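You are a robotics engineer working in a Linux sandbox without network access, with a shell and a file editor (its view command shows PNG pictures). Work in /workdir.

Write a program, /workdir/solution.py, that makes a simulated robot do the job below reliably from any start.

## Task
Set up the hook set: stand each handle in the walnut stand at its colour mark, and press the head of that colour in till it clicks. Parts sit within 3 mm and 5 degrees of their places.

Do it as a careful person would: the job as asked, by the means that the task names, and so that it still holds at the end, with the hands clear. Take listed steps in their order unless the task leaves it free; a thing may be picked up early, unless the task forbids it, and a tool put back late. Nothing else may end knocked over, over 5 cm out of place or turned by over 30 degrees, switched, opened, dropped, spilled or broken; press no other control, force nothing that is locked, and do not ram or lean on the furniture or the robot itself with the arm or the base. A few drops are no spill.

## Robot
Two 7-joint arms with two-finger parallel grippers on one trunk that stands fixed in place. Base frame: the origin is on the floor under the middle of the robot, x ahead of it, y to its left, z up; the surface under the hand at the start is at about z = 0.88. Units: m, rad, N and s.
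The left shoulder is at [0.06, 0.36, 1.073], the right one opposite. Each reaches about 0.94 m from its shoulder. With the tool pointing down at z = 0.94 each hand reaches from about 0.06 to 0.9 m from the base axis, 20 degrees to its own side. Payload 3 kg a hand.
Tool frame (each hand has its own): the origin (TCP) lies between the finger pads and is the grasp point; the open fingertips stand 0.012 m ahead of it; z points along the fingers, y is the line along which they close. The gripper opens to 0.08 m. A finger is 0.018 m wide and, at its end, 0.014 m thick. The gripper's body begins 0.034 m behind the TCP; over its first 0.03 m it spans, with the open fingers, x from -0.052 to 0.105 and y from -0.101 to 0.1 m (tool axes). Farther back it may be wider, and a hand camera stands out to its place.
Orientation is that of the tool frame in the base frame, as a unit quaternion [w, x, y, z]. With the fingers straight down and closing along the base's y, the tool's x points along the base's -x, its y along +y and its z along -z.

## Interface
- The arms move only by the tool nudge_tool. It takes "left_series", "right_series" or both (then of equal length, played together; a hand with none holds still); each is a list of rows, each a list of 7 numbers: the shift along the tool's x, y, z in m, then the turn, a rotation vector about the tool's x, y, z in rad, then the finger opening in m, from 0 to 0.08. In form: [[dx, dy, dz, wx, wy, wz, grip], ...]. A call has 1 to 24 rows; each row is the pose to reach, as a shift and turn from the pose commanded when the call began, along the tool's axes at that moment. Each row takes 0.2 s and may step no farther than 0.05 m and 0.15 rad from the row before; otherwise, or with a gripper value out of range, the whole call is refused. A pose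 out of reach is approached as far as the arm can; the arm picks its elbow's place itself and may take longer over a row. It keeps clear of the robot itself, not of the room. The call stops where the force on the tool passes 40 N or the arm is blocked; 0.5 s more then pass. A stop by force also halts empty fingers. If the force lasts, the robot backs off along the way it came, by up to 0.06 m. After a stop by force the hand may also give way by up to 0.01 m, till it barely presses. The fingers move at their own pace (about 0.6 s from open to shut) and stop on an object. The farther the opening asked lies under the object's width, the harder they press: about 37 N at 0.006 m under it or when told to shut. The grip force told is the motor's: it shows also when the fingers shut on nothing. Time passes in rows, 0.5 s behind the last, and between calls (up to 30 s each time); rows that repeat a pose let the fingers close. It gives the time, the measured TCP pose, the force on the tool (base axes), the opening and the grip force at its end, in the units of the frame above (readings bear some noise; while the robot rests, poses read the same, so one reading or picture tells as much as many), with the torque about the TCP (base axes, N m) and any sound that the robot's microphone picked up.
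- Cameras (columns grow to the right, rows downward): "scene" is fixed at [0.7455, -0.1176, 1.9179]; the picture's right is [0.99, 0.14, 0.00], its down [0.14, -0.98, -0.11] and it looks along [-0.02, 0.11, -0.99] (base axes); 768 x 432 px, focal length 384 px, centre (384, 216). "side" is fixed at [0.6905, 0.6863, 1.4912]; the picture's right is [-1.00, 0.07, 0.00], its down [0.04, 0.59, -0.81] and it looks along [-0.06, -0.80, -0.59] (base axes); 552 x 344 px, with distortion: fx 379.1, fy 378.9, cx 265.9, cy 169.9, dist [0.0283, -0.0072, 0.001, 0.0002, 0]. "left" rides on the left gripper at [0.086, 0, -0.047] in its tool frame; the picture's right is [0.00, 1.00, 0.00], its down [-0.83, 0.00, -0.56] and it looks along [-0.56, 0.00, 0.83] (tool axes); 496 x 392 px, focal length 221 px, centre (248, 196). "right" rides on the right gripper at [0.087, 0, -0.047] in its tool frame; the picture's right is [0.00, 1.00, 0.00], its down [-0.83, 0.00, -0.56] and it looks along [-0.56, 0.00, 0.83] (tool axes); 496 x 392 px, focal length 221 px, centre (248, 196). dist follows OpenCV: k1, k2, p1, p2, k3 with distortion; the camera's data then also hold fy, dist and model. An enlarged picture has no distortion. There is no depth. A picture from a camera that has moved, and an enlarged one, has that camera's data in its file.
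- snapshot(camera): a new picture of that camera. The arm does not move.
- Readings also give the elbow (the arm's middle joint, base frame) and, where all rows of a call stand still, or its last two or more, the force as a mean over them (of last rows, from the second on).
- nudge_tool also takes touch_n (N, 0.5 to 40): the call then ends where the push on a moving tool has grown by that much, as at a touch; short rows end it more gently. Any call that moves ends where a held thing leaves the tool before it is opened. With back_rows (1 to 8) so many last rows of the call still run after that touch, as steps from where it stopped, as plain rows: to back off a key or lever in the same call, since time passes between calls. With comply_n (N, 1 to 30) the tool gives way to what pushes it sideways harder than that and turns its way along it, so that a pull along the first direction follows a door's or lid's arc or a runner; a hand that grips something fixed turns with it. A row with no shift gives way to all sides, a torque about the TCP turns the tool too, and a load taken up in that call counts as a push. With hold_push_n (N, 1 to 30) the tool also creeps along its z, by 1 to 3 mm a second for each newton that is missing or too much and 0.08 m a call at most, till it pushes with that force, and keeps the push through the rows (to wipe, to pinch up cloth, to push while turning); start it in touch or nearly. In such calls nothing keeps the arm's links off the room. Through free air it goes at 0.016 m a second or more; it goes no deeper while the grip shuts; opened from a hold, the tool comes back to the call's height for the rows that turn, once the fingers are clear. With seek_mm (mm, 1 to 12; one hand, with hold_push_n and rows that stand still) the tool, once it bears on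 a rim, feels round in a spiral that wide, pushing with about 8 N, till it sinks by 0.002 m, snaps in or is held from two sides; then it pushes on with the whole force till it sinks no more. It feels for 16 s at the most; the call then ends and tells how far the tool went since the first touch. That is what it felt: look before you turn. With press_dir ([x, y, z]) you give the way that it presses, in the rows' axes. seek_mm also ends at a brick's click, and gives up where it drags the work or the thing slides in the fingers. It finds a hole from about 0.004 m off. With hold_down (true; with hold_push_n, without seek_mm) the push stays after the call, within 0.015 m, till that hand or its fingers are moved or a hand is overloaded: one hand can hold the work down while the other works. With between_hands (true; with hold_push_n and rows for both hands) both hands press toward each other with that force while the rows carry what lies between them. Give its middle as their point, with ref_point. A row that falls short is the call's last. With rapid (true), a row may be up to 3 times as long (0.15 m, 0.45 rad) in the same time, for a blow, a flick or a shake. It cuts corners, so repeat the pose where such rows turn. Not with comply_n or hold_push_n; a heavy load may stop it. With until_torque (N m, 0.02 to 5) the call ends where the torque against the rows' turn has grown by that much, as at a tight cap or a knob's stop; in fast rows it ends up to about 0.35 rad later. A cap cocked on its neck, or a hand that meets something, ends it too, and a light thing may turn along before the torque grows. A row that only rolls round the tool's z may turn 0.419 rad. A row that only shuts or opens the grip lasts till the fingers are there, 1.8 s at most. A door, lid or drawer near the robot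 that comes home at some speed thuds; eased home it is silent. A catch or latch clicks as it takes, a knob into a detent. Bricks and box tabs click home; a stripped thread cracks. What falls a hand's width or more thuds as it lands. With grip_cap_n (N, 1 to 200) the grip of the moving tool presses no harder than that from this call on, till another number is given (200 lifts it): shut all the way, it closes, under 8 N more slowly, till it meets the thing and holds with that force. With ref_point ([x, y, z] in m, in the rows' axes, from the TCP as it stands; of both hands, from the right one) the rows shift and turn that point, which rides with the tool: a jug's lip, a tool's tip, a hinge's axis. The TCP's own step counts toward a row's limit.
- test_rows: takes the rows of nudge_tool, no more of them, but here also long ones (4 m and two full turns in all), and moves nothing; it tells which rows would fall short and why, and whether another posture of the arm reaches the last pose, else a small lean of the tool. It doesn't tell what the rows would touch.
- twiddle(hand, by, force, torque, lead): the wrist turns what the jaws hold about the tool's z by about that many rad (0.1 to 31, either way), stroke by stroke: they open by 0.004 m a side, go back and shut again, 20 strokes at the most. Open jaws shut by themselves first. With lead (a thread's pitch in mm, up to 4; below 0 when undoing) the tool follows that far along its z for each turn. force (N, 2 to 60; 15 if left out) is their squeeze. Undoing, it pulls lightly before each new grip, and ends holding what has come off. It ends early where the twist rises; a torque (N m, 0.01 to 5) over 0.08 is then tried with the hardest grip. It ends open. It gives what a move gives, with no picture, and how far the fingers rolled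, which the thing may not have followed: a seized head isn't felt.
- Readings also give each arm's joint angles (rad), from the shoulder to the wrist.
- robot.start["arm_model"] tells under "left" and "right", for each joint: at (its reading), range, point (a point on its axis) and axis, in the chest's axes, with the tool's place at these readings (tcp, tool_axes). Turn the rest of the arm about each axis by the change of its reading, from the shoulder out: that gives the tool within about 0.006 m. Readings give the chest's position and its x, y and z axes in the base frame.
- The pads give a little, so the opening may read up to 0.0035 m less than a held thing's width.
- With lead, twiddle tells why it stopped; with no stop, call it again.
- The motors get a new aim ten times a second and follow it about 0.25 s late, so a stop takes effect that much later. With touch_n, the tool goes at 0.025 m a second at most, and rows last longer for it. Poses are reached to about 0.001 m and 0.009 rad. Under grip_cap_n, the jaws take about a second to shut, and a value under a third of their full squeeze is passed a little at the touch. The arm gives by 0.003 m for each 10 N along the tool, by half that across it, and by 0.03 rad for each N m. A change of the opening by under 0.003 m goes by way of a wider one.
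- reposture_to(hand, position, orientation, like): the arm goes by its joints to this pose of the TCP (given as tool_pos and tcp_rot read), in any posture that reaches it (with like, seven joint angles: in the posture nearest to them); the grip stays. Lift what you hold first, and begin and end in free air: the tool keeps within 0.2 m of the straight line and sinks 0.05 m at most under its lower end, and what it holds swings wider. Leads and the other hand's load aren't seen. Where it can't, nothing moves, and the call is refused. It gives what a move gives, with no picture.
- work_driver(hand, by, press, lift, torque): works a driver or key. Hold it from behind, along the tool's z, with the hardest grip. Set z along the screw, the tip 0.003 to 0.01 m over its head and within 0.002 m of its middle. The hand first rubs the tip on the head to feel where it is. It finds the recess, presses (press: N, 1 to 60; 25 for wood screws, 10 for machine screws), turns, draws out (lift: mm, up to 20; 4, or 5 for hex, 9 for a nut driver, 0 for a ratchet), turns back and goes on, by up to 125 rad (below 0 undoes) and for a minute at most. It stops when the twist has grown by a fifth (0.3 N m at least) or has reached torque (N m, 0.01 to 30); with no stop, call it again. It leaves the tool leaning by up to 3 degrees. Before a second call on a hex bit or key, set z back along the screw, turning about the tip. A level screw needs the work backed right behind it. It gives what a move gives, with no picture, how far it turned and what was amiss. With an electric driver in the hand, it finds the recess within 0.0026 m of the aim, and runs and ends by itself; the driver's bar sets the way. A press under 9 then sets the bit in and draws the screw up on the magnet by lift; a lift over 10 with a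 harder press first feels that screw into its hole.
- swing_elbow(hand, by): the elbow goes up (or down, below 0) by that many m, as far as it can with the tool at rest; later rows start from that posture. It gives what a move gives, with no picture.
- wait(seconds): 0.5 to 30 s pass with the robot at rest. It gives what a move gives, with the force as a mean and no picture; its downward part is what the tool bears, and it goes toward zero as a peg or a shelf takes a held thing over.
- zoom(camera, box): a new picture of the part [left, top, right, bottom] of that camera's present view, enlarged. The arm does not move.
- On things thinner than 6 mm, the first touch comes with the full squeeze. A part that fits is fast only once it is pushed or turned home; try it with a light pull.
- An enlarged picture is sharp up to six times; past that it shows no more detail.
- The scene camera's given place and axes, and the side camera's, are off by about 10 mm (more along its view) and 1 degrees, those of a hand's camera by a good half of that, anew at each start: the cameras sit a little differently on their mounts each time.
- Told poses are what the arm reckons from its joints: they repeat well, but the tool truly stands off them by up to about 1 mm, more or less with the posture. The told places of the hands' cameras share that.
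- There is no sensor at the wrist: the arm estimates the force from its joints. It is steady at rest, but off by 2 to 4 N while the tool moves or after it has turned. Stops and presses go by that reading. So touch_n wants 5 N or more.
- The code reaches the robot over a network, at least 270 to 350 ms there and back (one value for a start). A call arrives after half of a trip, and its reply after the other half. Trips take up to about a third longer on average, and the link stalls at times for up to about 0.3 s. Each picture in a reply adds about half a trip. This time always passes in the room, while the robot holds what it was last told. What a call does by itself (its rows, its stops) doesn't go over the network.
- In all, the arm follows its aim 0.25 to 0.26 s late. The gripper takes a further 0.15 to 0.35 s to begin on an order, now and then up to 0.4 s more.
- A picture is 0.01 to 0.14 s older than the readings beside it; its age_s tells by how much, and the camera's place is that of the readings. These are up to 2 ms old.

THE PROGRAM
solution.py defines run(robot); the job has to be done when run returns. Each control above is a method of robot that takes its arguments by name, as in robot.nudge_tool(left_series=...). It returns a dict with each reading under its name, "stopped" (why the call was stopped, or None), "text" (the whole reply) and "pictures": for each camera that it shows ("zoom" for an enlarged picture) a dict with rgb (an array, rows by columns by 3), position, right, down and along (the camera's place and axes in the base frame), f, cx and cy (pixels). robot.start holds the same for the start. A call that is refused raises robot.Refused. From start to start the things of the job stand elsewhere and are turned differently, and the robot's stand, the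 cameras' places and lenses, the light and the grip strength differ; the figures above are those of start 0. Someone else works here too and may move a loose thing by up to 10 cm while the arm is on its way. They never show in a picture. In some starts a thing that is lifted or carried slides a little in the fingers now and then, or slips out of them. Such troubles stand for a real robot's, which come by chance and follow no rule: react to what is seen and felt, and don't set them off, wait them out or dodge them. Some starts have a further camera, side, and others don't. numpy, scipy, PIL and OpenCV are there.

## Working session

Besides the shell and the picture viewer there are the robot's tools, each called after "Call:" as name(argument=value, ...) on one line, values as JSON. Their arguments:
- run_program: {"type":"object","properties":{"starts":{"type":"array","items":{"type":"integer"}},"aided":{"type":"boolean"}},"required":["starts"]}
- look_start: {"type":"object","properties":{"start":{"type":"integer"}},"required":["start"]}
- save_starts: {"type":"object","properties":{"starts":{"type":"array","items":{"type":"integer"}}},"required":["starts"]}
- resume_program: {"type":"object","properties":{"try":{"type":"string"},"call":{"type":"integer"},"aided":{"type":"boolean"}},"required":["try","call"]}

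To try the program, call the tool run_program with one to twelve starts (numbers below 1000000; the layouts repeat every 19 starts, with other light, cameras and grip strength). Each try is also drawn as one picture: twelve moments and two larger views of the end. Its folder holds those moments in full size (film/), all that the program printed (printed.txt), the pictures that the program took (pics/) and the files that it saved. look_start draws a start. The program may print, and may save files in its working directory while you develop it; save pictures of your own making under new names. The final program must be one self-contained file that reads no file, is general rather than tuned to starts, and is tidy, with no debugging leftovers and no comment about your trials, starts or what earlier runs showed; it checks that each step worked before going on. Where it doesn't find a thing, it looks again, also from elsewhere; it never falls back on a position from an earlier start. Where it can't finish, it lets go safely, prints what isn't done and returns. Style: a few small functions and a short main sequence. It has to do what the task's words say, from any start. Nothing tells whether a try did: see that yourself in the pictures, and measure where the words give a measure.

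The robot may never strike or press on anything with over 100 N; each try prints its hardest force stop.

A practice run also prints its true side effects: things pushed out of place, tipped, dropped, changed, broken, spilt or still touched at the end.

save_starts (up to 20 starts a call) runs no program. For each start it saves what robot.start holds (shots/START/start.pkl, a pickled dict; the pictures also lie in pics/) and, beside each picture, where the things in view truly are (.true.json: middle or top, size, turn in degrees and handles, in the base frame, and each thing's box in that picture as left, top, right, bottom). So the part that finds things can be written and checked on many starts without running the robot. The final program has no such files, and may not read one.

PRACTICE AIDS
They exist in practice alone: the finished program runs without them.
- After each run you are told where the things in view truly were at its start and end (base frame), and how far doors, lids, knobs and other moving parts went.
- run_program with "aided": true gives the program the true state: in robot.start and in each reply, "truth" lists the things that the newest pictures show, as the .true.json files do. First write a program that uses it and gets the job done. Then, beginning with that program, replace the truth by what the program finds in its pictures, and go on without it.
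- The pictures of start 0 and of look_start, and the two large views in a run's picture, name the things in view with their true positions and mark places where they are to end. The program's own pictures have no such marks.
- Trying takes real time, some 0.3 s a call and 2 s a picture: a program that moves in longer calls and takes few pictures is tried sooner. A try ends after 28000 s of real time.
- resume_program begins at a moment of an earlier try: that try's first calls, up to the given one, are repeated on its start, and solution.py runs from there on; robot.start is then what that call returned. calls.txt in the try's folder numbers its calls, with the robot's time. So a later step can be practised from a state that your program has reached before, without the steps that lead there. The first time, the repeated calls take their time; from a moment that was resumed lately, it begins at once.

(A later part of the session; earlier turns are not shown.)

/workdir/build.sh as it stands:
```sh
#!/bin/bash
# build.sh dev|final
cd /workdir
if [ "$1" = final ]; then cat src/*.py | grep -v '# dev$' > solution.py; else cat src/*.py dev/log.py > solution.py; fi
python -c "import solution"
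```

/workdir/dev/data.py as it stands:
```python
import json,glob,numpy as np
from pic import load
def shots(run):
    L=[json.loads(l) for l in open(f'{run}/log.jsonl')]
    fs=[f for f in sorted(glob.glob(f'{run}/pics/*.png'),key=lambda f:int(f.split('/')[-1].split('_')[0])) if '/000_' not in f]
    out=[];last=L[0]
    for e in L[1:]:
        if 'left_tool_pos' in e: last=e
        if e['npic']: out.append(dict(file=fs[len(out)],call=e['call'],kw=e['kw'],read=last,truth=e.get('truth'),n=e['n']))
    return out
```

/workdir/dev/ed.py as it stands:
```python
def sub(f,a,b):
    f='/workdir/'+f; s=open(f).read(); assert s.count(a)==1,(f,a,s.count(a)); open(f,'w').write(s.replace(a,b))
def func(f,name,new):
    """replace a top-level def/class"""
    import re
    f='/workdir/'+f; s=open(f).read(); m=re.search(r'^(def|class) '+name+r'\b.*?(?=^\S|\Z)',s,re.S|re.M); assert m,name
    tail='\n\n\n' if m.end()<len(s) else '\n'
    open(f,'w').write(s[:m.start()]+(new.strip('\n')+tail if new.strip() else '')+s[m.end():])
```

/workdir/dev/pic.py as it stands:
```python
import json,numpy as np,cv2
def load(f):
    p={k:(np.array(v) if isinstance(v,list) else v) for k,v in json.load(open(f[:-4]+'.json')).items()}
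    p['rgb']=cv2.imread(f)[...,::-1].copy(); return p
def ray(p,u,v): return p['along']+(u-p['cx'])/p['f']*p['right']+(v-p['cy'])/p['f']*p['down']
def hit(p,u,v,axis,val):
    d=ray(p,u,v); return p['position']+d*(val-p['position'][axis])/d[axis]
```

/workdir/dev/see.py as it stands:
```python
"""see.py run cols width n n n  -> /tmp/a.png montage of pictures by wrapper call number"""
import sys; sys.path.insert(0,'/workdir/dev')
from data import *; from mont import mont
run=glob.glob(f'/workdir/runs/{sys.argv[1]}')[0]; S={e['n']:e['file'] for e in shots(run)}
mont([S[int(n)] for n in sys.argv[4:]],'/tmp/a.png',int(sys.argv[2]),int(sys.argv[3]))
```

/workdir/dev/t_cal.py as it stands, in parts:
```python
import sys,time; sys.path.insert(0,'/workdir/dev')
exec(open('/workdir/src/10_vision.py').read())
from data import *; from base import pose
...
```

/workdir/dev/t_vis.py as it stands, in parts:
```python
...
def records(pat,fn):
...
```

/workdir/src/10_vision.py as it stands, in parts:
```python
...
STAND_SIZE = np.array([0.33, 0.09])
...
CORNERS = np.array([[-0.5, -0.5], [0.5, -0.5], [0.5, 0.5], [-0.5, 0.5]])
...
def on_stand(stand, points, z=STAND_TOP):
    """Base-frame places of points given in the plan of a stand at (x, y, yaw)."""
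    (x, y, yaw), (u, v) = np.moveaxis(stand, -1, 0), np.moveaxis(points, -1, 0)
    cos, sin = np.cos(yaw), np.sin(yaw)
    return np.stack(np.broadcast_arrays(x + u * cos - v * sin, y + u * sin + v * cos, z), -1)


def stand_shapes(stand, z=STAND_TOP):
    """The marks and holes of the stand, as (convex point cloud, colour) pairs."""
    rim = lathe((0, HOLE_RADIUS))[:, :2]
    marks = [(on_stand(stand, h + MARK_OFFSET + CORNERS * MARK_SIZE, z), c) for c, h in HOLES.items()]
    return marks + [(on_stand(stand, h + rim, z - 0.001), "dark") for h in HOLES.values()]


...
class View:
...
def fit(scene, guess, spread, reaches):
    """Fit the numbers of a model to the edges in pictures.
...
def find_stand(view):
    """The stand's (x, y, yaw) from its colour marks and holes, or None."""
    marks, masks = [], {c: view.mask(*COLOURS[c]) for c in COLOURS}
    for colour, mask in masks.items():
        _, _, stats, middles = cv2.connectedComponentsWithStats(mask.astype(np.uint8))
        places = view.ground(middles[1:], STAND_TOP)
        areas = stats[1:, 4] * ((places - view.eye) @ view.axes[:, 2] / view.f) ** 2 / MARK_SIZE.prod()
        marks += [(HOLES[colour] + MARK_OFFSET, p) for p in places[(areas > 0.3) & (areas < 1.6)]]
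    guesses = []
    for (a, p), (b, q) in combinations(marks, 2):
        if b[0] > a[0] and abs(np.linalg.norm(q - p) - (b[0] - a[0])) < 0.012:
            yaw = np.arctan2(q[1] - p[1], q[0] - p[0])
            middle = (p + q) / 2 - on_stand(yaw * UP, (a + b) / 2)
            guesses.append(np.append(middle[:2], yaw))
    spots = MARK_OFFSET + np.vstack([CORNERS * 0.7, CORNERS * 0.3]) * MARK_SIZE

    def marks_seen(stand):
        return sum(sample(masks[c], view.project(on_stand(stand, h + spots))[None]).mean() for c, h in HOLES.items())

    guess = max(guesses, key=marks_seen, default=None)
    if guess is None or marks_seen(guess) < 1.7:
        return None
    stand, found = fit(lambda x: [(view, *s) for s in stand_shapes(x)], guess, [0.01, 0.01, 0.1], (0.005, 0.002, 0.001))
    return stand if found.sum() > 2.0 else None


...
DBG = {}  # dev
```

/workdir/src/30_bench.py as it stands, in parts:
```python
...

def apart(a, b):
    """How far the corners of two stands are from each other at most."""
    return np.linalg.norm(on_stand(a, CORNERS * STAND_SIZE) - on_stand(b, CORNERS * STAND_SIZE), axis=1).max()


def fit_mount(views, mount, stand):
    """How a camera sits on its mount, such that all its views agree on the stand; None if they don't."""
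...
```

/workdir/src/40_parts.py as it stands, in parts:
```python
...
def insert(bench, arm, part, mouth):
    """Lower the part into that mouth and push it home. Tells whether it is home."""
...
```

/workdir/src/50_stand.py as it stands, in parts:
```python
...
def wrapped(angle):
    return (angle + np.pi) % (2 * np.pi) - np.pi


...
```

Call:
run_program(starts=[9,11,12,13,14,15,16,17,18,1], aided=true)

```text
start 9: the program ran to its end; ended at 611 s after 313 calls; force stops 0; side effects: none; picture: runs/013_start9/film.png
truly, at the start (base frame, m): walnut hook stand middle [0.813, 0.093, 0.902], turned -53.0 degrees; hook handle middle [0.839, 0.43, 0.932], turned -110.0 degrees; hook handle middle [0.786, 0.424, 0.932], turned -110.0 degrees; hook handle middle [0.806, 0.34, 0.932], turned -110.0 degrees; hook handle middle [0.752, 0.334, 0.932], turned -110.0 degrees; hook handle middle [0.802, 0.469, 0.932], turned -110.0 degrees; hook handle middle [0.822, 0.385, 0.932], turned -110.0 degrees; hook handle middle [0.769, 0.379, 0.932], turned -110.0 degrees; hook head middle [0.767, -0.252, 0.933], turned -97.0 degrees; hook head middle [0.818, -0.234, 0.933], turned -97.0 degrees; hook head middle [0.779, -0.157, 0.933], turned -97.0 degrees; hook head middle [0.824, -0.187, 0.933], turned -97.0 degrees; hook head middle [0.812, -0.282, 0.933], turned -97.0 degrees; hook head middle [0.761, -0.299, 0.933], turned -97.0 degrees; hook head middle [0.773, -0.204, 0.933], turned -97.0 degrees; head block middle [0.794, -0.231, 0.892], turned -97.0 degrees
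truly, at the end (base frame, m): walnut hook stand middle [0.755, 0.09, 0.902], turned -61.0 degrees; hook handle middle [0.704, 0.213, 0.938], turned -136.0 degrees; hook handle middle [0.725, 0.174, 0.938], turned -136.0 degrees; hook handle middle [0.746, 0.135, 0.938], turned -135.0 degrees; hook handle middle [0.768, 0.096, 0.938], turned -135.0 degrees; hook handle middle [0.789, 0.058, 0.938], turned -136.0 degrees; hook handle middle [0.81, 0.02, 0.938], turned -139.0 degrees; hook handle middle [0.831, -0.018, 0.938], turned -140.0 degrees; hook head middle [0.704, 0.213, 1.013], turned -64.0 degrees; hook head middle [0.725, 0.174, 1.013], turned -68.0 degrees; hook head middle [0.746, 0.135, 1.013], turned -76.0 degrees; hook head middle [0.768, 0.096, 1.013], turned -77.0 degrees; hook head middle [0.789, 0.058, 1.013], turned -74.0 degrees; hook head middle [0.81, 0.02, 1.013], turned -75.0 degrees; hook head middle [0.831, -0.018, 1.014], turned -84.0 degrees; handle block middle [0.8, 0.393, 0.895], turned -110.0 degrees

start 11: the program ran to its end; ended at 708 s after 366 calls; force stops 0; side effects: none; picture: runs/013_start11/film.png
truly, at the start (base frame, m): walnut hook stand middle [0.778, 0.052, 0.902], turned -164.0 degrees; hook handle middle [0.843, 0.302, 0.932], turned -114.0 degrees; hook handle middle [0.789, 0.299, 0.932], turned -114.0 degrees; hook handle middle [0.804, 0.214, 0.932], turned -114.0 degrees; hook handle middle [0.75, 0.211, 0.932], turned -114.0 degrees; hook handle middle [0.808, 0.343, 0.932], turned -114.0 degrees; hook handle middle [0.823, 0.258, 0.932], turned -114.0 degrees; hook handle middle [0.77, 0.255, 0.932], turned -114.0 degrees; hook head middle [0.776, -0.188, 0.933], turned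 -126.0 degrees; hook head middle [0.829, -0.197, 0.933], turned -126.0 degrees; hook head middle [0.832, -0.11, 0.933], turned -126.0 degrees; hook head middle [0.857, -0.158, 0.933], turned -126.0 degrees; hook head middle [0.801, -0.236, 0.933], turned -126.0 degrees; hook head middle [0.748, -0.227, 0.933], turned -126.0 degrees; hook head middle [0.804, -0.149, 0.933], turned -126.0 degrees; handle block middle [0.801, 0.268, 0.895], turned -114.0 degrees
truly, at the end (base frame, m): walnut hook stand middle [0.742, 0.063, 0.902], turned -174.0 degrees; hook handle middle [0.874, 0.061, 0.938], turned -129.0 degrees; hook handle middle [0.831, 0.057, 0.938], turned -141.0 degrees; hook handle middle [0.787, 0.053, 0.938], turned -128.0 degrees; hook handle middle [0.744, 0.049, 0.938], turned -133.0 degrees; hook handle middle [0.699, 0.045, 0.938], turned -167.0 degrees; hook handle middle [0.655, 0.04, 0.938], turned -127.0 degrees; hook handle middle [0.612, 0.036, 0.938], turned -151.0 degrees; hook head middle [0.874, 0.061, 1.013], turned -84.0 degrees; hook head middle [0.831, 0.057, 1.013], turned -82.0 degrees; hook head middle [0.787, 0.053, 1.013], turned -113.0 degrees; hook head middle [0.744, 0.049, 1.013], turned -109.0 degrees; hook head middle [0.699, 0.045, 1.013], turned -103.0 degrees; hook head middle [0.656, 0.04, 1.013], turned -103.0 degrees; hook head middle [0.612, 0.036, 1.014], turned -104.0 degrees; handle block middle [0.801, 0.268, 0.895], turned -114.0 degrees

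start 12: the program ran to its end; ended at 755 s after 392 calls; force stops 0; side effects: none; picture: runs/013_start12/film.png
truly, at the start (base frame, m): walnut hook stand middle [0.778, 0.03, 0.902], turned 9.0 degrees; hook handle middle [0.754, 0.404, 0.932], turned -90.0 degrees; hook handle middle [0.706, 0.38, 0.932], turned -90.0 degrees; hook handle middle [0.753, 0.308, 0.932], turned -90.0 degrees; hook handle middle [0.705, 0.284, 0.932], turned -90.0 degrees; hook handle middle [0.706, 0.428, 0.932], turned -90.0 degrees; hook handle middle [0.753, 0.356, 0.932], turned -90.0 degrees; hook handle middle [0.705, 0.332, 0.932], turned -90.0 degrees; hook head middle [0.657, -0.208, 0.933], turned -94.0 degrees; hook head middle [0.707, -0.188, 0.933], turned -94.0 degrees; hook head middle [0.664, -0.113, 0.933], turned -94.0 degrees; hook head middle [0.71, -0.14, 0.933], turned -94.0 degrees; hook head middle [0.703, -0.236, 0.933], turned -94.0 degrees; hook head middle [0.653, -0.256, 0.933], turned -94.0 degrees; hook head middle [0.661, -0.16, 0.933], turned -94.0 degrees; handle block middle [0.729, 0.356, 0.895], turned -90.0 degrees
truly, at the end (base frame, m): walnut hook stand middle [0.779, 0.003, 0.902], turned -3.0 degrees; hook handle middle [0.648, 0.024, 0.938], turned -155.0 degrees; hook handle middle [0.692, 0.022, 0.938], turned -130.0 degrees; hook handle middle [0.737, 0.02, 0.938], turned -139.0 degrees; hook handle middle [0.78, 0.017, 0.938], turned -81.0 degrees; hook handle middle [0.824, 0.014, 0.938], turned -108.0 degrees; hook handle middle [0.868, 0.012, 0.938], turned -130.0 degrees; hook handle middle [0.912, 0.01, 0.938], turned -117.0 degrees; hook head middle [0.648, 0.024, 1.013], turned -75.0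 degrees; hook head middle [0.692, 0.022, 1.013], turned -79.0 degrees; hook head middle [0.736, 0.02, 1.014], turned -87.0 degrees; hook head middle [0.78, 0.017, 1.013], turned -82.0 degrees; hook head middle [0.824, 0.014, 1.013], turned -58.0 degrees; hook head middle [0.868, 0.012, 1.013], turned -72.0 degrees; hook head middle [0.912, 0.01, 1.014], turned -71.0 degrees; handle block middle [0.729, 0.356, 0.895], turned -90.0 degrees

start 13: the program ran to its end; ended at 744 s after 384 calls; force stops 0; side effects: none; picture: runs/013_start13/film.png
truly, at the start (base frame, m): walnut hook stand middle [0.803, 0.081, 0.902], turned 48.0 degrees; hook handle middle [0.839, 0.397, 0.932], turned -116.0 degrees; hook handle middle [0.785, 0.397, 0.932], turned -116.0 degrees; hook handle middle [0.797, 0.311, 0.932], turned -116.0 degrees; hook handle middle [0.743, 0.31, 0.932], turned -116.0 degrees; hook handle middle [0.806, 0.44, 0.932], turned -116.0 degrees; hook handle middle [0.818, 0.354, 0.932], turned -116.0 degrees; hook handle middle [0.764, 0.353, 0.932], turned -116.0 degrees; hook head middle [0.722, -0.223, 0.933], turned -55.0 degrees; hook head middle [0.747, -0.176, 0.933], turned -55.0 degrees; hook head middle [0.667, -0.145, 0.933], turned -55.0 degrees; hook head middle [0.72, -0.137, 0.933], turned -55.0 degrees; hook head middle [0.775, -0.215, 0.933], turned -55.0 degrees; hook head middle [0.75, -0.262, 0.933], turned -55.0 degrees; hook head middle [0.694, -0.184, 0.933], turned -55.0 degrees; head block middle [0.728, -0.19, 0.892], turned -55.0 degrees
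truly, at the end (base frame, m): walnut hook stand middle [0.779, 0.087, 0.902], turned 57.0 degrees; hook handle middle [0.695, -0.015, 0.938], turned -139.0 degrees; hook handle middle [0.719, 0.021, 0.938], turned -130.0 degrees; hook handle middle [0.742, 0.058, 0.938], turned -137.0 degrees; hook handle middle [0.767, 0.095, 0.938], turned -122.0 degrees; hook handle middle [0.791, 0.132, 0.938], turned -130.0 degrees; hook handle middle [0.815, 0.169, 0.938], turned -121.0 degrees; hook handle middle [0.838, 0.206, 0.938], turned -138.0 degrees; hook head middle [0.695, -0.015, 1.013], turned -39.0 degrees; hook head middle [0.719, 0.021, 1.013], turned -41.0 degrees; hook head middle [0.742, 0.058, 1.014], turned -43.0 degrees; hook head middle [0.767, 0.095, 1.014], turned -46.0 degrees; hook head middle [0.791, 0.132, 1.013], turned -38.0 degrees; hook head middle [0.815, 0.169, 1.014], turned -32.0 degrees; hook head middle [0.839, 0.206, 1.014], turned -44.0 degrees; handle block middle [0.796, 0.365, 0.895], turned -116.0 degrees

start 14: the program ran to its end; ended at 603 s after 306 calls; force stops 0; side effects: none; picture: runs/013_start14/film.png
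truly, at the start (base frame, m): walnut hook stand middle [0.76, -0.024, 0.902], turned -40.0 degrees; hook handle middle [0.807, 0.281, 0.932], turned -100.0 degrees; hook handle middle [0.755, 0.266, 0.932], turned -100.0 degrees; hook handle middle [0.79, 0.187, 0.932], turned -100.0 degrees; hook handle middle [0.738, 0.171, 0.932], turned -100.0 degrees; hook handle middle [0.764, 0.313, 0.932], turned -100.0 degrees; hook handle middle [0.798, 0.234, 0.932], turned -100.0 degrees; hook handle middle [0.747, 0.219, 0.932], turned -100.0 degrees; hook head middle [0.772, -0.343, 0.933], turned -107.0 degrees; hook head middle [0.825, -0.334, 0.933], turned -107.0 degrees; hook head middle [0.8, -0.251, 0.933], turned -107.0 degrees; hook head middle [0.839, -0.288, 0.933], turned -107.0 degrees; hook head middle [0.811, -0.38, 0.933], turned -107.0 degrees; hook head middle [0.758, -0.389, 0.933], turned -107.0 degrees; hook head middle [0.786, -0.297, 0.933], turned -107.0 degrees; handle block middle [0.775, 0.238, 0.895], turned -100.0 degrees
truly, at the end (base frame, m): walnut hook stand middle [0.76, -0.029, 0.902], turned -41.0 degrees; hook handle middle [0.67, 0.068, 0.938], turned -116.0 degrees; hook handle middle [0.703, 0.04, 0.938], turned -126.0 degrees; hook handle middle [0.736, 0.01, 0.938], turned -114.0 degrees; hook handle middle [0.769, -0.018, 0.938], turned -113.0 degrees; hook handle middle [0.802, -0.047, 0.938], turned -124.0 degrees; hook handle middle [0.835, -0.076, 0.938], turned -115.0 degrees; hook handle middle [0.869, -0.105, 0.938], turned -114.0 degrees; hook head middle [0.67, 0.067, 1.014], turned -73.0 degrees; hook head middle [0.703, 0.039, 1.014], turned -77.0 degrees; hook head middle [0.736, 0.01, 1.013], turned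 -86.0 degrees; hook head middle [0.769, -0.018, 1.013], turned -86.0 degrees; hook head middle [0.802, -0.047, 1.014], turned -83.0 degrees; hook head middle [0.835, -0.076, 1.013], turned -84.0 degrees; hook head middle [0.869, -0.105, 1.014], turned -94.0 degrees; head block middle [0.802, -0.329, 0.892], turned -107.0 degrees

start 15: the program ran to its end; ended at 690 s after 343 calls; force stops 0; side effects: none; picture: runs/013_start15/film.png
truly, at the start (base frame, m): walnut hook stand middle [0.788, -0.055, 0.902], turned -171.0 degrees; hook handle middle [0.827, 0.203, 0.932], turned -112.0 degrees; hook handle middle [0.774, 0.199, 0.932], turned -112.0 degrees; hook handle middle [0.791, 0.114, 0.932], turned -112.0 degrees; hook handle middle [0.738, 0.11, 0.932], turned -112.0 degrees; hook handle middle [0.791, 0.243, 0.932], turned -112.0 degrees; hook handle middle [0.809, 0.159, 0.932], turned -112.0 degrees; hook handle middle [0.756, 0.154, 0.932], turned -112.0 degrees; hook head middle [0.693, -0.306, 0.933], turned -85.0 degrees; hook head middle [0.739, -0.278, 0.933], turned -85.0 degrees; hook head middle [0.685, -0.211, 0.933], turned -85.0 degrees; hook head middle [0.735, -0.23, 0.933], turned -85.0 degrees; hook head middle [0.743, -0.326, 0.933], turned -85.0 degrees; hook head middle [0.698, -0.354, 0.933], turned -85.0 degrees; hook head middle [0.689, -0.259, 0.933], turned -85.0 degrees; handle block middle [0.787, 0.168, 0.895], turned -112.0 degrees
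truly, at the end (base frame, m): walnut hook stand middle [0.78, -0.052, 0.902], turned -163.0 degrees; hook handle middle [0.91, -0.028, 0.938], turned -142.0 degrees; hook handle middle [0.868, -0.041, 0.938], turned -119.0 degrees; hook handle middle [0.826, -0.053, 0.938], turned -106.0 degrees; hook handle middle [0.784, -0.066, 0.938], turned -116.0 degrees; hook handle middle [0.742, -0.078, 0.938], turned -122.0 degrees; hook handle middle [0.699, -0.092, 0.938], turned -148.0 degrees; hook handle middle [0.657, -0.104, 0.938], turned -109.0 degrees; hook head middle [0.91, -0.028, 1.013], turned -76.0 degrees; hook head middle [0.868, -0.041, 1.013], turned -78.0 degrees; hook head middle [0.826, -0.053, 1.013], turned -77.0 degrees; hook head middle [0.784, -0.066, 1.013], turned -74.0 degrees; hook head middle [0.742, -0.078, 1.014], turned -65.0 degrees; hook head middle [0.699, -0.092, 1.013], turned -62.0 degrees; hook head middle [0.658, -0.104, 1.014], turned -70.0 degrees; head block middle [0.715, -0.28, 0.892], turned -85.0 degrees

start 16: the program ran to its end; ended at 686 s after 344 calls; force stops 0; side effects: none; picture: runs/013_start16/film.png
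truly, at the start (base frame, m): walnut hook stand middle [0.872, 0.03, 0.902], turned -85.0 degrees; hook handle middle [0.766, 0.348, 0.932], turned -105.0 degrees; hook handle middle [0.713, 0.337, 0.932], turned -105.0 degrees; hook handle middle [0.741, 0.255, 0.932], turned -105.0 degrees; hook handle middle [0.689, 0.244, 0.932], turned -105.0 degrees; hook handle middle [0.725, 0.383, 0.932], turned -105.0 degrees; hook handle middle [0.754, 0.301, 0.932], turned -105.0 degrees; hook handle middle [0.701, 0.29, 0.932], turned -105.0 degrees; hook head middle [0.73, -0.271, 0.933], turned -113.0 degrees; hook head middle [0.783, -0.268, 0.933], turned -113.0 degrees; hook head middle [0.768, -0.183, 0.933], turned -113.0 degrees; hook head middle [0.802, -0.224, 0.933], turned -113.0 degrees; hook head middle [0.764, -0.312, 0.933], turned -113.0 degrees; hook head middle [0.711, -0.315, 0.933], turned -113.0 degrees; hook head middle [0.749, -0.227, 0.933], turned -113.0 degrees; head block middle [0.761, -0.258, 0.892], turned -113.0 degrees
truly, at the end (base frame, m): walnut hook stand middle [0.848, 0.022, 0.902], turned -84.0 degrees; hook handle middle [0.849, 0.155, 0.938], turned -88.0 degrees; hook handle middle [0.852, 0.112, 0.938], turned -129.0 degrees; hook handle middle [0.857, 0.068, 0.938], turned -152.0 degrees; hook handle middle [0.862, 0.024, 0.938], turned -153.0 degrees; hook handle middle [0.867, -0.019, 0.938], turned -162.0 degrees; hook handle middle [0.871, -0.063, 0.938], turned -160.0 degrees; hook handle middle [0.876, -0.107, 0.938], turned -159.0 degrees; hook head middle [0.849, 0.155, 1.014], turned -80.0 degrees; hook head middle [0.852, 0.112, 1.013], turned -114.0 degrees; hook head middle [0.857, 0.068, 1.014], turned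 -126.0 degrees; hook head middle [0.862, 0.024, 1.013], turned -124.0 degrees; hook head middle [0.867, -0.019, 1.014], turned -119.0 degrees; hook head middle [0.871, -0.063, 1.013], turned -125.0 degrees; hook head middle [0.876, -0.107, 1.014], turned -148.0 degrees; handle block middle [0.73, 0.307, 0.895], turned -105.0 degrees

start 17: the program ran to its end; ended at 627 s after 310 calls; force stops 0; side effects: none; picture: runs/013_start17/film.png
truly, at the start (base frame, m): walnut hook stand middle [0.798, 0.042, 0.902], turned -148.0 degrees; hook handle middle [0.832, 0.336, 0.932], turned -85.0 degrees; hook handle middle [0.786, 0.307, 0.932], turned -85.0 degrees; hook handle middle [0.841, 0.24, 0.932], turned -85.0 degrees; hook handle middle [0.795, 0.212, 0.932], turned -85.0 degrees; hook handle middle [0.782, 0.355, 0.932], turned -85.0 degrees; hook handle middle [0.836, 0.288, 0.932], turned -85.0 degrees; hook handle middle [0.791, 0.26, 0.932], turned -85.0 degrees; hook head middle [0.744, -0.273, 0.933], turned -58.0 degrees; hook head middle [0.773, -0.227, 0.933], turned -58.0 degrees; hook head middle [0.694, -0.191, 0.933], turned -58.0 degrees; hook head middle [0.748, -0.187, 0.933], turned -58.0 degrees; hook head middle [0.798, -0.268, 0.933], turned -58.0 degrees; hook head middle [0.77, -0.314, 0.933], turned -58.0 degrees; hook head middle [0.719, -0.232, 0.933], turned -58.0 degrees; head block middle [0.752, -0.24, 0.892], turned -58.0 degrees
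truly, at the end (base frame, m): walnut hook stand middle [0.781, 0.045, 0.902], turned -143.0 degrees; hook handle middle [0.894, 0.112, 0.938], turned -98.0 degrees; hook handle middle [0.859, 0.086, 0.938], turned -98.0 degrees; hook handle middle [0.824, 0.06, 0.938], turned -98.0 degrees; hook handle middle [0.788, 0.034, 0.938], turned -93.0 degrees; hook handle middle [0.753, 0.007, 0.938], turned -107.0 degrees; hook handle middle [0.718, -0.02, 0.938], turned -104.0 degrees; hook handle middle [0.683, -0.046, 0.938], turned -98.0 degrees; hook head middle [0.894, 0.112, 1.013], turned -45.0 degrees; hook head middle [0.859, 0.086, 1.014], turned -51.0 degrees; hook head middle [0.824, 0.06, 1.013], turned -53.0 degrees; hook head middle [0.788, 0.034, 1.013], turned -44.0 degrees; hook head middle [0.753, 0.007, 1.014], turned -38.0 degrees; hook head middle [0.719, -0.019, 1.014], turned -35.0 degrees; hook head middle [0.683, -0.046, 1.014], turned -44.0 degrees; head block middle [0.751, -0.238, 0.892], turned -58.0 degrees

start 18: the program ran to its end; ended at 575 s after 295 calls; force stops 0; side effects: none; picture: runs/013_start18/film.png
truly, at the start (base frame, m): walnut hook stand middle [0.797, 0.029, 0.902], turned 118.0 degrees; hook handle middle [0.793, 0.378, 0.932], turned -109.0 degrees; hook handle middle [0.74, 0.371, 0.932], turned -109.0 degrees; hook handle middle [0.761, 0.287, 0.932], turned -109.0 degrees; hook handle middle [0.708, 0.281, 0.932], turned -109.0 degrees; hook handle middle [0.756, 0.416, 0.932], turned -109.0 degrees; hook handle middle [0.777, 0.332, 0.932], turned -109.0 degrees; hook handle middle [0.724, 0.326, 0.932], turned -109.0 degrees; hook head middle [0.689, -0.282, 0.933], turned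 -115.0 degrees; hook head middle [0.742, -0.281, 0.933], turned -115.0 degrees; hook head middle [0.729, -0.195, 0.933], turned -115.0 degrees; hook head middle [0.763, -0.237, 0.933], turned -115.0 degrees; hook head middle [0.722, -0.324, 0.933], turned -115.0 degrees; hook head middle [0.668, -0.326, 0.933], turned -115.0 degrees; hook head middle [0.709, -0.239, 0.933], turned -115.0 degrees; head block middle [0.721, -0.271, 0.892], turned -115.0 degrees
truly, at the end (base frame, m): walnut hook stand middle [0.76, 0.044, 0.902], turned 111.0 degrees; hook handle middle [0.793, -0.085, 0.938], turned -143.0 degrees; hook handle middle [0.778, -0.043, 0.938], turned -139.0 degrees; hook handle middle [0.762, -0.003, 0.938], turned -138.0 degrees; hook handle middle [0.747, 0.038, 0.938], turned -136.0 degrees; hook handle middle [0.732, 0.079, 0.938], turned -144.0 degrees; hook handle middle [0.715, 0.12, 0.938], turned -142.0 degrees; hook handle middle [0.7, 0.161, 0.938], turned -134.0 degrees; hook head middle [0.793, -0.085, 1.013], turned -101.0 degrees; hook head middle [0.778, -0.043, 1.013], turned -98.0 degrees; hook head middle [0.762, -0.003, 1.013], turned -103.0 degrees; hook head middle [0.747, 0.038, 1.013], turned -96.0 degrees; hook head middle [0.732, 0.079, 1.013], turned -84.0 degrees; hook head middle [0.715, 0.12, 1.013], turned -81.0 degrees; hook head middle [0.7, 0.161, 1.014], turned -87.0 degrees; handle block middle [0.755, 0.34, 0.895], turned -109.0 degrees

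start 1: the program ran to its end; ended at 827 s after 421 calls; force stops 0; side effects: none; picture: runs/013_start1/film.png
truly, at the start (base frame, m): walnut hook stand middle [0.86, -0.056, 0.902], turned 0.0 degrees; hook handle middle [0.806, 0.255, 0.932], turned -123.0 degrees; hook handle middle [0.753, 0.261, 0.932], turned -123.0 degrees; hook handle middle [0.753, 0.174, 0.932], turned -123.0 degrees; hook handle middle [0.7, 0.181, 0.932], turned -123.0 degrees; hook handle middle [0.779, 0.301, 0.932], turned -123.0 degrees; hook handle middle [0.78, 0.215, 0.932], turned -123.0 degrees; hook handle middle [0.727, 0.221, 0.932], turned -123.0 degrees; hook head middle [0.791, -0.318, 0.933], turned -90.0 degrees; hook head middle [0.839, -0.293, 0.933], turned -90.0 degrees; hook head middle [0.79, -0.222, 0.933], turned -90.0 degrees; hook head middle [0.839, -0.245, 0.933], turned -90.0 degrees; hook head middle [0.839, -0.341, 0.933], turned -90.0 degrees; hook head middle [0.792, -0.366, 0.933], turned -90.0 degrees; hook head middle [0.791, -0.27, 0.933], turned -90.0 degrees; handle block middle [0.76, 0.228, 0.895], turned -123.0 degrees
truly, at the end (base frame, m): walnut hook stand middle [0.845, -0.048, 0.902], turned 5.0 degrees; hook handle middle [0.713, -0.044, 0.938], turned -124.0 degrees; hook handle middle [0.756, -0.041, 0.938], turned -102.0 degrees; hook handle middle [0.8, -0.037, 0.938], turned 180.0 degrees; hook handle middle [0.844, -0.034, 0.938], turned -128.0 degrees; hook handle middle [0.888, -0.03, 0.938], turned -153.0 degrees; hook handle middle [0.932, -0.026, 0.938], turned -174.0 degrees; hook handle middle [0.975, -0.023, 0.938], turned -160.0 degrees; hook head middle [0.713, -0.044, 1.013],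 turned -68.0 degrees; hook head middle [0.756, -0.041, 1.013], turned -71.0 degrees; hook head middle [0.8, -0.037, 1.013], turned -77.0 degrees; hook head middle [0.844, -0.034, 1.013], turned -128.0 degrees; hook head middle [0.888, -0.03, 1.013], turned -118.0 degrees; hook head middle [0.932, -0.026, 1.013], turned -111.0 degrees; hook head middle [0.975, -0.023, 1.014], turned -112.0 degrees; head block middle [0.815, -0.295, 0.892], turned -90.0 degrees
```

```bash
cd /workdir; cat > dev/sumry.sh <<'E'
#!/bin/bash
# sumry.sh RUNPREFIX
cd /workdir
for d in runs/$1*; do echo "== $d pulls $(grep -c ' pull ' $d/printed.txt)"; grep -v '^ *$' $d/printed.txt | grep -v '^#\|^cpu\|not done: \[\]' | cut -c1-200; grep ' home ' $d/printed.txt | tail -n +4;  grep ' pull ' $d/printed.txt | grep -v None | cut -c1-250; done
E
chmod +x dev/sumry.sh; dev/sumry.sh 013; python dev/inhand.py '013*' | cut -c1-200 | tail -50
```

```text
== runs/013_start1 pulls 9
== runs/013_start11 pulls 6
#151 home [ 0.7315  0.0209 -2.8727]
#159 home [ 0.7384  0.0538 -2.8737]
== runs/013_start12 pulls 8
purple head: it is not where it was seen
purple head: it is not where it was seen
== runs/013_start13 pulls 8
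== runs/013_start14 pulls 2
== runs/013_start15 pulls 5
== runs/013_start16 pulls 5
== runs/013_start17 pulls 3
== runs/013_start18 pulls 1
== runs/013_start9 pulls 2
#134 home [ 0.7718  0.1628 -0.9521]
#143 home [ 0.7613  0.1232 -0.9495]
#158 home [ 0.7813  0.1492 -0.9452]
#166 home [ 0.7618  0.1232 -0.9504]
013_start11 43 left hook handle [ 3.  -0.1 -0.8] tilt 3 lean 30.2 0.0136 35.2
013_start11 90 left hook handle [ 3.5 -0.3  0.9] tilt 3 lean 29.8 0.0139 34.9
```

```bash
cd /workdir && grep -h 'home\|pull\|front' runs/013_start9/printed.txt runs/013_start11/printed.txt | cut -c1-200; grep -B2 -A3 'purple head' runs/013_start12/printed.txt | cut -c1-200; python dev/see.py '013_start9' 2 600 134 143 158 166
```

```text
#4 home [ 0.818   0.0955 -0.928 ]
#17 home [ 0.8131  0.0925 -0.9334]
#17 front 0.62
#33 home [ 0.8131  0.0926 -0.9328]
#33 front 0.622
#121 pull left blue [ 0.8132  0.0929 -0.9317] [-0.0519  0.0298  0.    ] [ 0.7617  0.1234 -0.9476] None
#126 pulled [ 0.7618  0.1232 -0.949 ] [ 0.0001 -0.0002 -0.0013]
#134 home [ 0.7718  0.1628 -0.9521]
#143 home [ 0.7613  0.1232 -0.9495]
#158 home [ 0.7813  0.1492 -0.9452]
#166 home [ 0.7618  0.1232 -0.9504]
#183 pull left blue [ 0.7617  0.1234 -0.9494] [-0.0103 -0.0389  0.    ] [ 0.7546  0.0884 -1.0588] None
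#188 pulled [ 0.7554  0.0898 -1.0636] [ 0.0007  0.0014 -0.0048]
#4 home [ 0.7687  0.0484 -2.8514]
#17 home [ 0.7774  0.0533 -2.8629]
#17 front 0.57
#33 home [ 0.7768  0.0526 -2.8549]
#33 front 0.57
#138 pull left yellow [ 0.7768  0.0521 -2.8532] [-0.0399  0.0011  0.    ] [ 0.737   0.0534 -2.855 ] None
#143 pulled [ 0.7385  0.0544 -2.8746] [ 0.0016  0.001  -0.0197]
#151 home [ 0.7315  0.0209 -2.8727]
#159 home [ 0.7384  0.0538 -2.8737]
#176 pull left purple [ 0.7384  0.0549 -2.8765] [0.0001 0.0786 0.    ] [ 0.7459  0.1063 -3.1944] None
#181 pulled [0.7448 0.1087 3.087 ] [-0.0011  0.0024  6.2814]
#190 pull right yellow [0.7455 0.1095 3.0856] [-0.0213 -0.078   0.    ] [0.7333 0.0464 2.7041] None
#195 pulled [0.7438 0.0618 2.7934] [0.0105 0.0154 0.0893]
#204 pull right yellow [0.7435 0.0616 2.7925] [-0.0138 -0.0139  0.    ] [0.732  0.0505 2.7141] None
#209 pulled [0.7345 0.0489 2.7182] [ 0.0024 -0.0016  0.0041]
#255 pull left blue [0.7334 0.0482 2.7182] [ 0.0008 -0.0488  0.    ] [0.7342 0.0094 2.9325] None
#260 pulled [0.7323 0.0083 2.9065] [-0.0019 -0.0011 -0.026 ]
#269 pull right yellow [0.7329 0.0088 2.9005] [0.0177 0.0673 0.    ] [0.7448 0.0617 3.2391] None
#274 pulled [ 0.7421  0.0639 -3.043 ] [-0.0028  0.0023 -6.2821]
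#202 press 7 4.2101 True False
#203 press 20 -0.2766 True True
#207 take purple head None [0. 0.]
purple head: it is not where it was seen
#211 take purple head None [0. 0.]
purple head: it is not where it was seen
#215 take purple head [ 0.652  -0.2563  0.891 ] [0.7917 0.4167]
#218 gap 0.0078
#222 held purple head [ 0.2357  0.1456 -0.004  -3.3584 -2.5676] [0.75   0.1875] -0.602
#223 socket [-0.0112  0.6754] [1. 1.]
#226 over [ 0.0521 -0.5899  8.7086]
#227 press 7 4.014 True False
```

View /tmp/a.png

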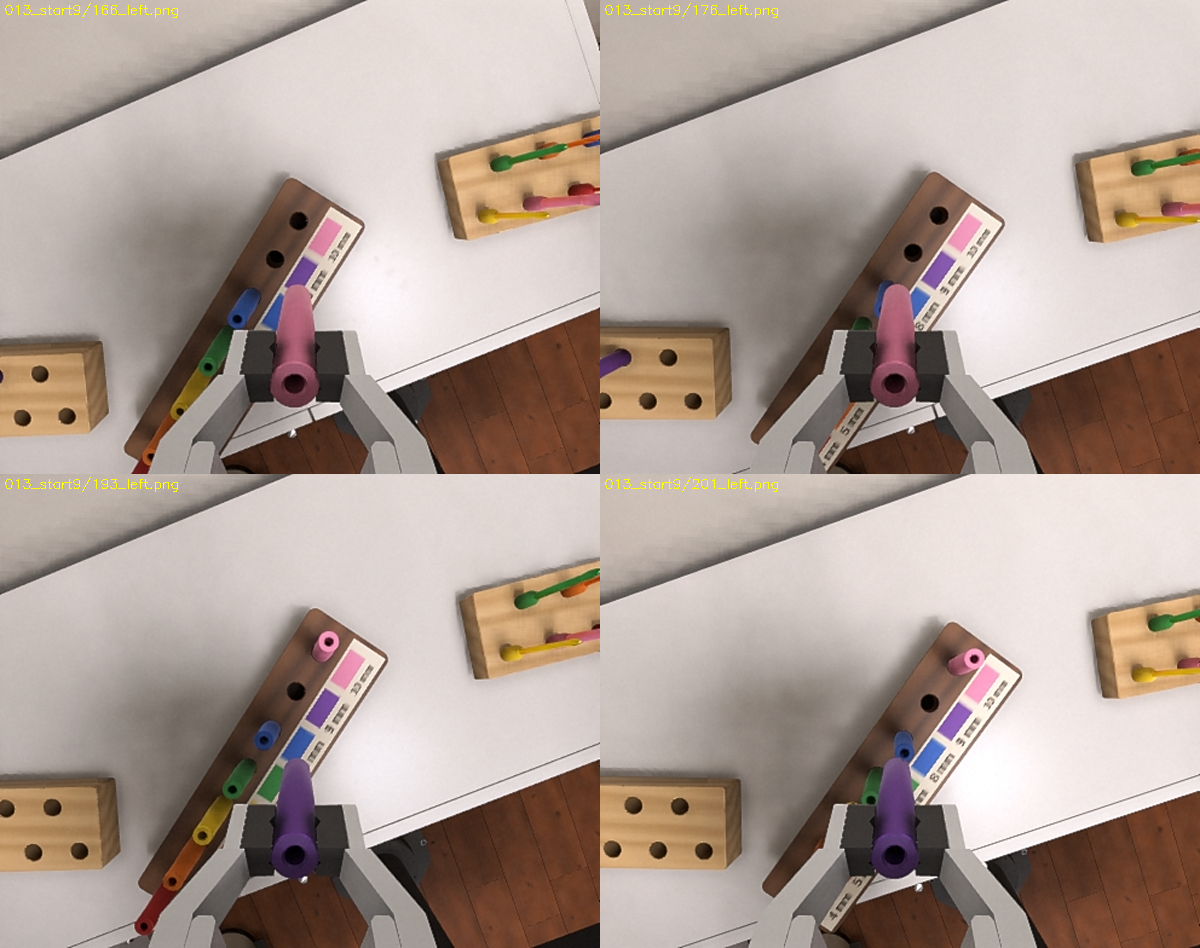

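```bash
cd /workdir/dev && cat t_vis.py data.py | head -70; cat t_v1.py
```

```text
"""replay recorded vision calls with the present code"""
import sys,pickle,time; sys.path.insert(0,'/workdir/dev'); sys.path.insert(0,'/workdir')
from solution import *
import solution as SOL
from data import *; from base import pose as tool_pose
def draw(view,shapes,k=1):
    im=cv2.resize(np.clip(view.rgb[...,::-1]*1.3,0,255).astype(np.uint8),None,fx=k,fy=k,interpolation=cv2.INTER_CUBIC)
    for c,col in shapes:
        w,n=outline(view,c)
        for u in view.project(w@c): cv2.circle(im,tuple(np.round(((u+.5)*k-.5)*16).astype(int)),14,(255,255,0),-1,cv2.LINE_AA,4)
    return im
def records(pat,fn):
    for run in sorted(glob.glob('/workdir/runs/'+pat)):
        S={e['n']:e for e in shots(run)}
        try: f=open(run+'/vis.pkl','rb')
        except OSError: continue
        while True:
            try: r=pickle.load(f)
            except EOFError: break
            if r['fn']!=fn: continue
            e=S[r['src'][0]]; r['view']=View(load(e['file']),*r['src'][1:]); r['e']=e; r['id']='%s#%d'%(run.split('/')[-1],r['src'][0])
            r['args']=[Part(*a) if isinstance(a,tuple) and isinstance(a[0],str) else a for a in r['args']]
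            yield r
def true_of(r,part,near):
    T=[t for t in r['truth'] or [] if t['name']=='hook '+part.kind]
    if len(T)==7: return T[part.index]
    return min(T,key=lambda t:np.linalg.norm(t['centre']-near),default=None)
import json,glob,numpy as np
from pic import load
def shots(run):
    L=[json.loads(l) for l in open(f'{run}/log.jsonl')]
    fs=[f for f in sorted(glob.glob(f'{run}/pics/*.png'),key=lambda f:int(f.split('/')[-1].split('_')[0])) if '/000_' not in f]
    out=[];last=L[0]
    for e in L[1:]:
        if 'left_tool_pos' in e: last=e
        if e['npic']: out.append(dict(file=fs[len(out)],call=e['call'],kw=e['kw'],read=last,truth=e.get('truth'),n=e['n']))
    return out
from t_vis import *
pat=sys.argv[1]; what=sys.argv[2]
if 'u' in what:
  E={}
  for r in records(pat,'find_upright'):
    p,z,ar,span=r['args'][:4]
    if np.ndim(span): continue
    f=find_upright(r['view'],p,z,ar,span); t=true_of(r,p,ar)
    if f is None or t is None or np.linalg.norm((f-t['centre'])[:2])>.0025 or DBG['found'].mean()<.4: print(r['id'],p,f,t and t['centre'],ar,DBG['spot'],DBG['found'])
    else: E.setdefault(p.kind,[]).append([*(f-t['centre'])[:2]*1000,DBG['spot'],*DBG['found']])
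  for k in E: print(k,len(E[k]),np.mean(E[k],0),np.std(E[k],0),np.min(E[k],0))
if 'h' in what:
  E={}; rng=np.random.default_rng(0); t0=time.time(); n=0
  for r in records(pat,'find_held'):
    p,foot,axis=r['args'][:3]; ac=r['args'][-1]; pin=tool_pose(r['e']['read'],r['e']['kw']['camera'])[0]; q=find_held(r['view'],p,foot,axis,pin,ac); t=true_of(r,p,foot+axis*.045); x,f=DBG['held']; fr=DBG['free']; n+=1
    err=None if q is None else (q[0]+q[1]*p.length/2-t['centre'])*1000
    if q is None or abs(err).max()>2.3 or abs(fr[2])>.003: print(r['id'],p,fr*1000,f,err,t['tilt'])
    if q is None or 'p' not in what: continue
    fw=unit(np.cross(ac,axis)); ax=unit(axis+rng.uniform(-.2,.2)*fw); q2=find_held(r['view'],p,foot+p.grip_at*(axis-ax)+rng.uniform(-.002,.002)*fw+rng.uniform(.006,.018)*ax,ax,pin,ac); n+=1
    d=(q2[0]-q[0])*1000 if q2 else np.ones(3)*99
    if abs(d@fw)>1.2: print('   perturbed',r['id'],p,d,DBG['held'][1])
    E.setdefault(p.kind,[]).append([*fr*1000,*f,d@fw,d[2]])
  for k in E: print(k,len(E[k]),'\n',np.mean(E[k],0).round(2),'\n',np.std(E[k],0).round(2),'\n',np.min(E[k],0).round(2))
  print((time.time()-t0)/n)
```

```bash
cd /workdir && python - <<'E'
import sys; sys.path.insert(0,'dev')
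from ed import *
sub('src/10_vision.py','''    guess = max(guesses, key=marks_seen, default=None)
    if guess is None or marks_seen(guess) < 1.7:
        return None
    stand, found = fit(lambda x: [(view, *s) for s in stand_shapes(x)], guess, [0.01, 0.01, 0.1], (0.005, 0.002, 0.001))
    return stand if found.sum() > 2.0 else None
''','''    guesses = sorted((g for g in guesses if marks_seen(g) > 1.5), key=marks_seen, reverse=True)
    fits = []
    while guesses and len(fits) < 4:  # the row of seated handles can pass for the row of marks at first sight
        fits.append(fit(lambda x: [(view, *shape) for shape in stand_shapes(x)],
                        guesses[0], [0.01, 0.01, 0.1], (0.005, 0.002, 0.001)))
        guesses = [g for g in guesses if apart(g, guesses[0]) > 0.015]
    stand, found = max(fits, key=lambda result: result[1].sum(), default=(None, np.zeros(1)))
    DBG['stand'] = found, [f[1].sum() for f in fits]  # dev
    return stand if found.sum() > 2.0 else None
''')
func('src/30_bench.py','apart','')
sub('src/10_vision.py','def stand_shapes(','''def apart(a, b):
    """How far the corners of two stands are from each other at most."""
    return np.linalg.norm(on_stand(a, CORNERS * STAND_SIZE) - on_stand(b, CORNERS * STAND_SIZE), axis=1).max()


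def stand_shapes(''')
E
./build.sh dev; cat > dev/t_st.py <<'E'
from t_vis import *
E=[];t0=time.time()
for r in records(sys.argv[1],'find_stand'):
    T=[t for t in r['truth'] or [] if 'walnut' in t['name']]
    s=find_stand(r['view']); f,a=DBG['stand']
    if s is None or not T: print(r['id'],s,f.sum(),np.round(a,1),bool(T)); continue
    e=np.linalg.norm(s[:2]-T[0]['centre'][:2])*1000; ey=np.degrees(wrapped(s[2]-np.radians(T[0]['yaw'])))
    if e>2.5 or abs(ey)>1.2 or f.sum()<4.5 or np.argmax(a)>0 and max(a)>a[0]+.3: print(r['id'],'%.1f mm %.1f deg'%(e,ey),np.round(a,1),f.round(1))
    E.append([e,abs(ey),f.sum(),len(a)])
print(len(E),np.percentile(E,[0,5,50,95,100],axis=0).round(2),(time.time()-t0)/len(E))
E
cd dev; python t_st.py '01[23]*' | cut -c1-200 | tail -40
```

```text
012_start6#263 2.6 mm -0.6 deg [6.5 2.4 1.6 1.4] [0.5 1.  0.8 1.  0.9 1.  0.9 0.  0.  0.  0.3 0.  0.  0. ]
012_start6#280 3.0 mm -0.4 deg [6.3 2.3 1.2 0.9] [0.6 0.9 0.9 1.  0.9 1.  1.  0.  0.  0.  0.  0.  0.  0. ]
012_start6#298 3.1 mm -0.4 deg [6.6 2.1 1.1 1.1] [0.6 1.  0.9 1.  0.9 1.  0.8 0.2 0.  0.  0.  0.  0.1 0. ]
012_start6#316 3.1 mm -0.4 deg [6.4 1.4 2.  1.3] [0.8 1.  0.9 0.9 0.9 0.9 0.9 0.  0.  0.  0.  0.1 0.  0. ]
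012_start6#334 3.0 mm -0.4 deg [6.4 1.8 1.5 1. ] [0.6 0.9 0.9 1.  1.  1.  0.9 0.  0.  0.  0.1 0.  0.  0. ]
012_start6#352 2.9 mm -0.4 deg [6.4 1.8 1.4 1.4] [0.7 1.  0.9 1.  0.9 1.  0.9 0.  0.  0.  0.  0.  0.  0. ]
012_start7#4 3.8 mm -0.3 deg [8.1] [0.3 0.4 0.5 0.8 0.7 0.8 0.6 0.3 0.5 0.7 0.9 0.8 0.5 0.3]
012_start7#20 5.1 mm -0.3 deg [12.8] [0.9 0.8 1.  1.  0.9 1.  1.  0.7 0.8 0.9 0.9 1.  1.  0.9]
013_start1#4 5.7 mm 0.6 deg [5.] [0.3 0.3 0.5 0.5 0.3 0.3 0.3 0.3 0.5 0.6 0.5 0.4 0.2 0.2]
013_start1#20 4.8 mm 0.5 deg [7.1] [0.5 0.7 0.6 0.6 0.6 0.6 0.3 0.4 0.5 0.5 0.5 0.5 0.4 0.3]
013_start1#33 3.1 mm 0.5 deg [7.6] [0.5 0.6 0.6 0.7 0.6 0.7 0.6 0.5 0.5 0.5 0.5 0.5 0.4 0.4]
013_start11#4 10.0 mm 0.6 deg [5.4] [0.3 0.3 0.5 0.5 0.5 0.3 0.4 0.2 0.5 0.6 0.5 0.4 0.3 0.2]
013_start11#20 2.6 mm -0.3 deg [8.2] [0.4 0.4 0.5 0.9 0.8 0.6 0.5 0.4 0.6 0.7 0.9 0.6 0.6 0.4]
013_start11#151 1.0 mm 0.1 deg [2.9 4.6] [1.  0.8 0.8 0.  0.1 0.  0.  0.8 0.  0.1 0.6 0.2 0.1 0.1]
013_start11#159 0.6 mm 0.3 deg [3.9 0.8] [1.  1.  0.2 0.  0.  0.  0.  0.9 0.  0.  0.2 0.3 0.2 0. ]
013_start12#4 6.3 mm -0.7 deg [13.2] [0.9 1.  1.  1.  1.  1.  1.  0.8 0.9 0.9 1.  1.  1.  0.9]
013_start12#20 7.0 mm 0.9 deg [13.2  0.5] [0.9 0.9 0.9 1.  0.9 1.  1.  0.9 0.9 0.9 1.  1.  1.  0.9]
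013_start13#4 13.2 mm -0.7 deg [7.2] [0.6 0.9 1.  0.6 0.6 0.6 0.6 0.3 0.7 0.7 0.3 0.1 0.1 0.1]
013_start13#20 11.5 mm -0.5 deg [7.1] [0.5 0.8 0.9 0.7 0.6 0.6 0.6 0.2 0.4 0.7 0.5 0.2 0.2 0.1]
013_start14#4 5.4 mm -0.9 deg [9.9] [0.4 0.6 0.7 0.8 0.8 0.9 0.8 0.5 0.6 0.6 0.8 0.8 0.8 0.8]
013_start14#33 2.7 mm -0.3 deg [7.6] [0.5 0.6 0.6 0.6 0.6 0.6 0.7 0.5 0.5 0.5 0.4 0.5 0.5 0.4]
013_start14#142 0.4 mm 0.2 deg [4.5] [0.1 0.6 0.  0.  0.1 1.  1.  0.  0.  0.  0.1 0.2 0.7 0.6]
013_start14#158 0.3 mm 0.0 deg [4.3 0.9 1.  0.8] [0.5 0.  0.  0.1 0.8 1.  1.  0.  0.  0.  0.2 0.  0.6 0. ]
013_start15#4 4.9 mm -0.1 deg [13.1] [0.9 0.9 1.  1.  0.9 0.9 0.9 0.9 0.9 1.  1.  1.  1.  0.8]
013_start15#20 7.7 mm 0.6 deg [13.7] [1.  1.  1.  1.  1.  1.  0.9 1.  1.  1.  1.  1.  1.  0.8]
013_start16#4 7.0 mm -0.6 deg [7.4 1.8 0.7] [0.6 0.6 0.7 1.  0.8 0.6 0.6 0.1 0.2 0.3 0.7 0.6 0.3 0.2]
013_start16#20 2.9 mm -0.6 deg [11.6] [0.8 0.8 1.  1.  1.  0.7 0.7 0.8 0.9 1.  1.  1.  0.6 0.4]
013_start17#4 5.2 mm 0.5 deg [12.3] [0.9 0.8 1.  1.  1.  0.7 0.7 0.9 1.  1.  1.  1.  0.9 0.4]
013_start17#20 5.2 mm 0.3 deg [13.6  1.3  0.6  1.3] [0.9 0.9 1.  1.  1.  1.  1.  1.  1.  1.  1.  1.  1.  0.9]
013_start17#170 2.6 mm 0.2 deg [7.4 2.7 1.2 0.9] [0.3 1.  1.  1.  0.9 1.  1.  0.  0.  0.1 0.6 0.2 0.1 0.2]
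013_start18#4 8.1 mm 0.4 deg [13.6] [0.9 1.  1.  1.  1.  1.  0.9 1.  1.  1.  1.  0.9 1.  0.9]
013_start9#4 5.6 mm -0.2 deg [12.5] [0.7 1.  1.  1.  1.  1.  0.9 0.5 0.7 0.9 1.  1.  1.  1. ]
013_start9#20 2.6 mm -0.6 deg [13.8] [0.9 1.  1.  1.  1.  1.  1.  1.  1.  1.  1.  1.  1.  1. ]
013_start9#134 0.8 mm -0.4 deg [2.1 4.6] [0.  0.  0.  0.  0.5 0.8 1.  0.  0.  0.  0.2 0.1 1.  0.9]
013_start9#158 0.9 mm -0.2 deg [2.2 5.3 0.9 0.5] [0.  0.  0.  0.7 0.8 1.  1.  0.  0.2 0.1 0.4 0.  1.  0. ]
366 [[ 0.08  0.    3.9   1.  ]
 [ 0.48  0.03  5.1   1.  ]
 [ 1.18  0.32  7.4   4.  ]
 [ 4.89  0.6  13.37  4.  ]
 [13.17  1.21 13.94  4.  ]] 0.25778640554250914
```

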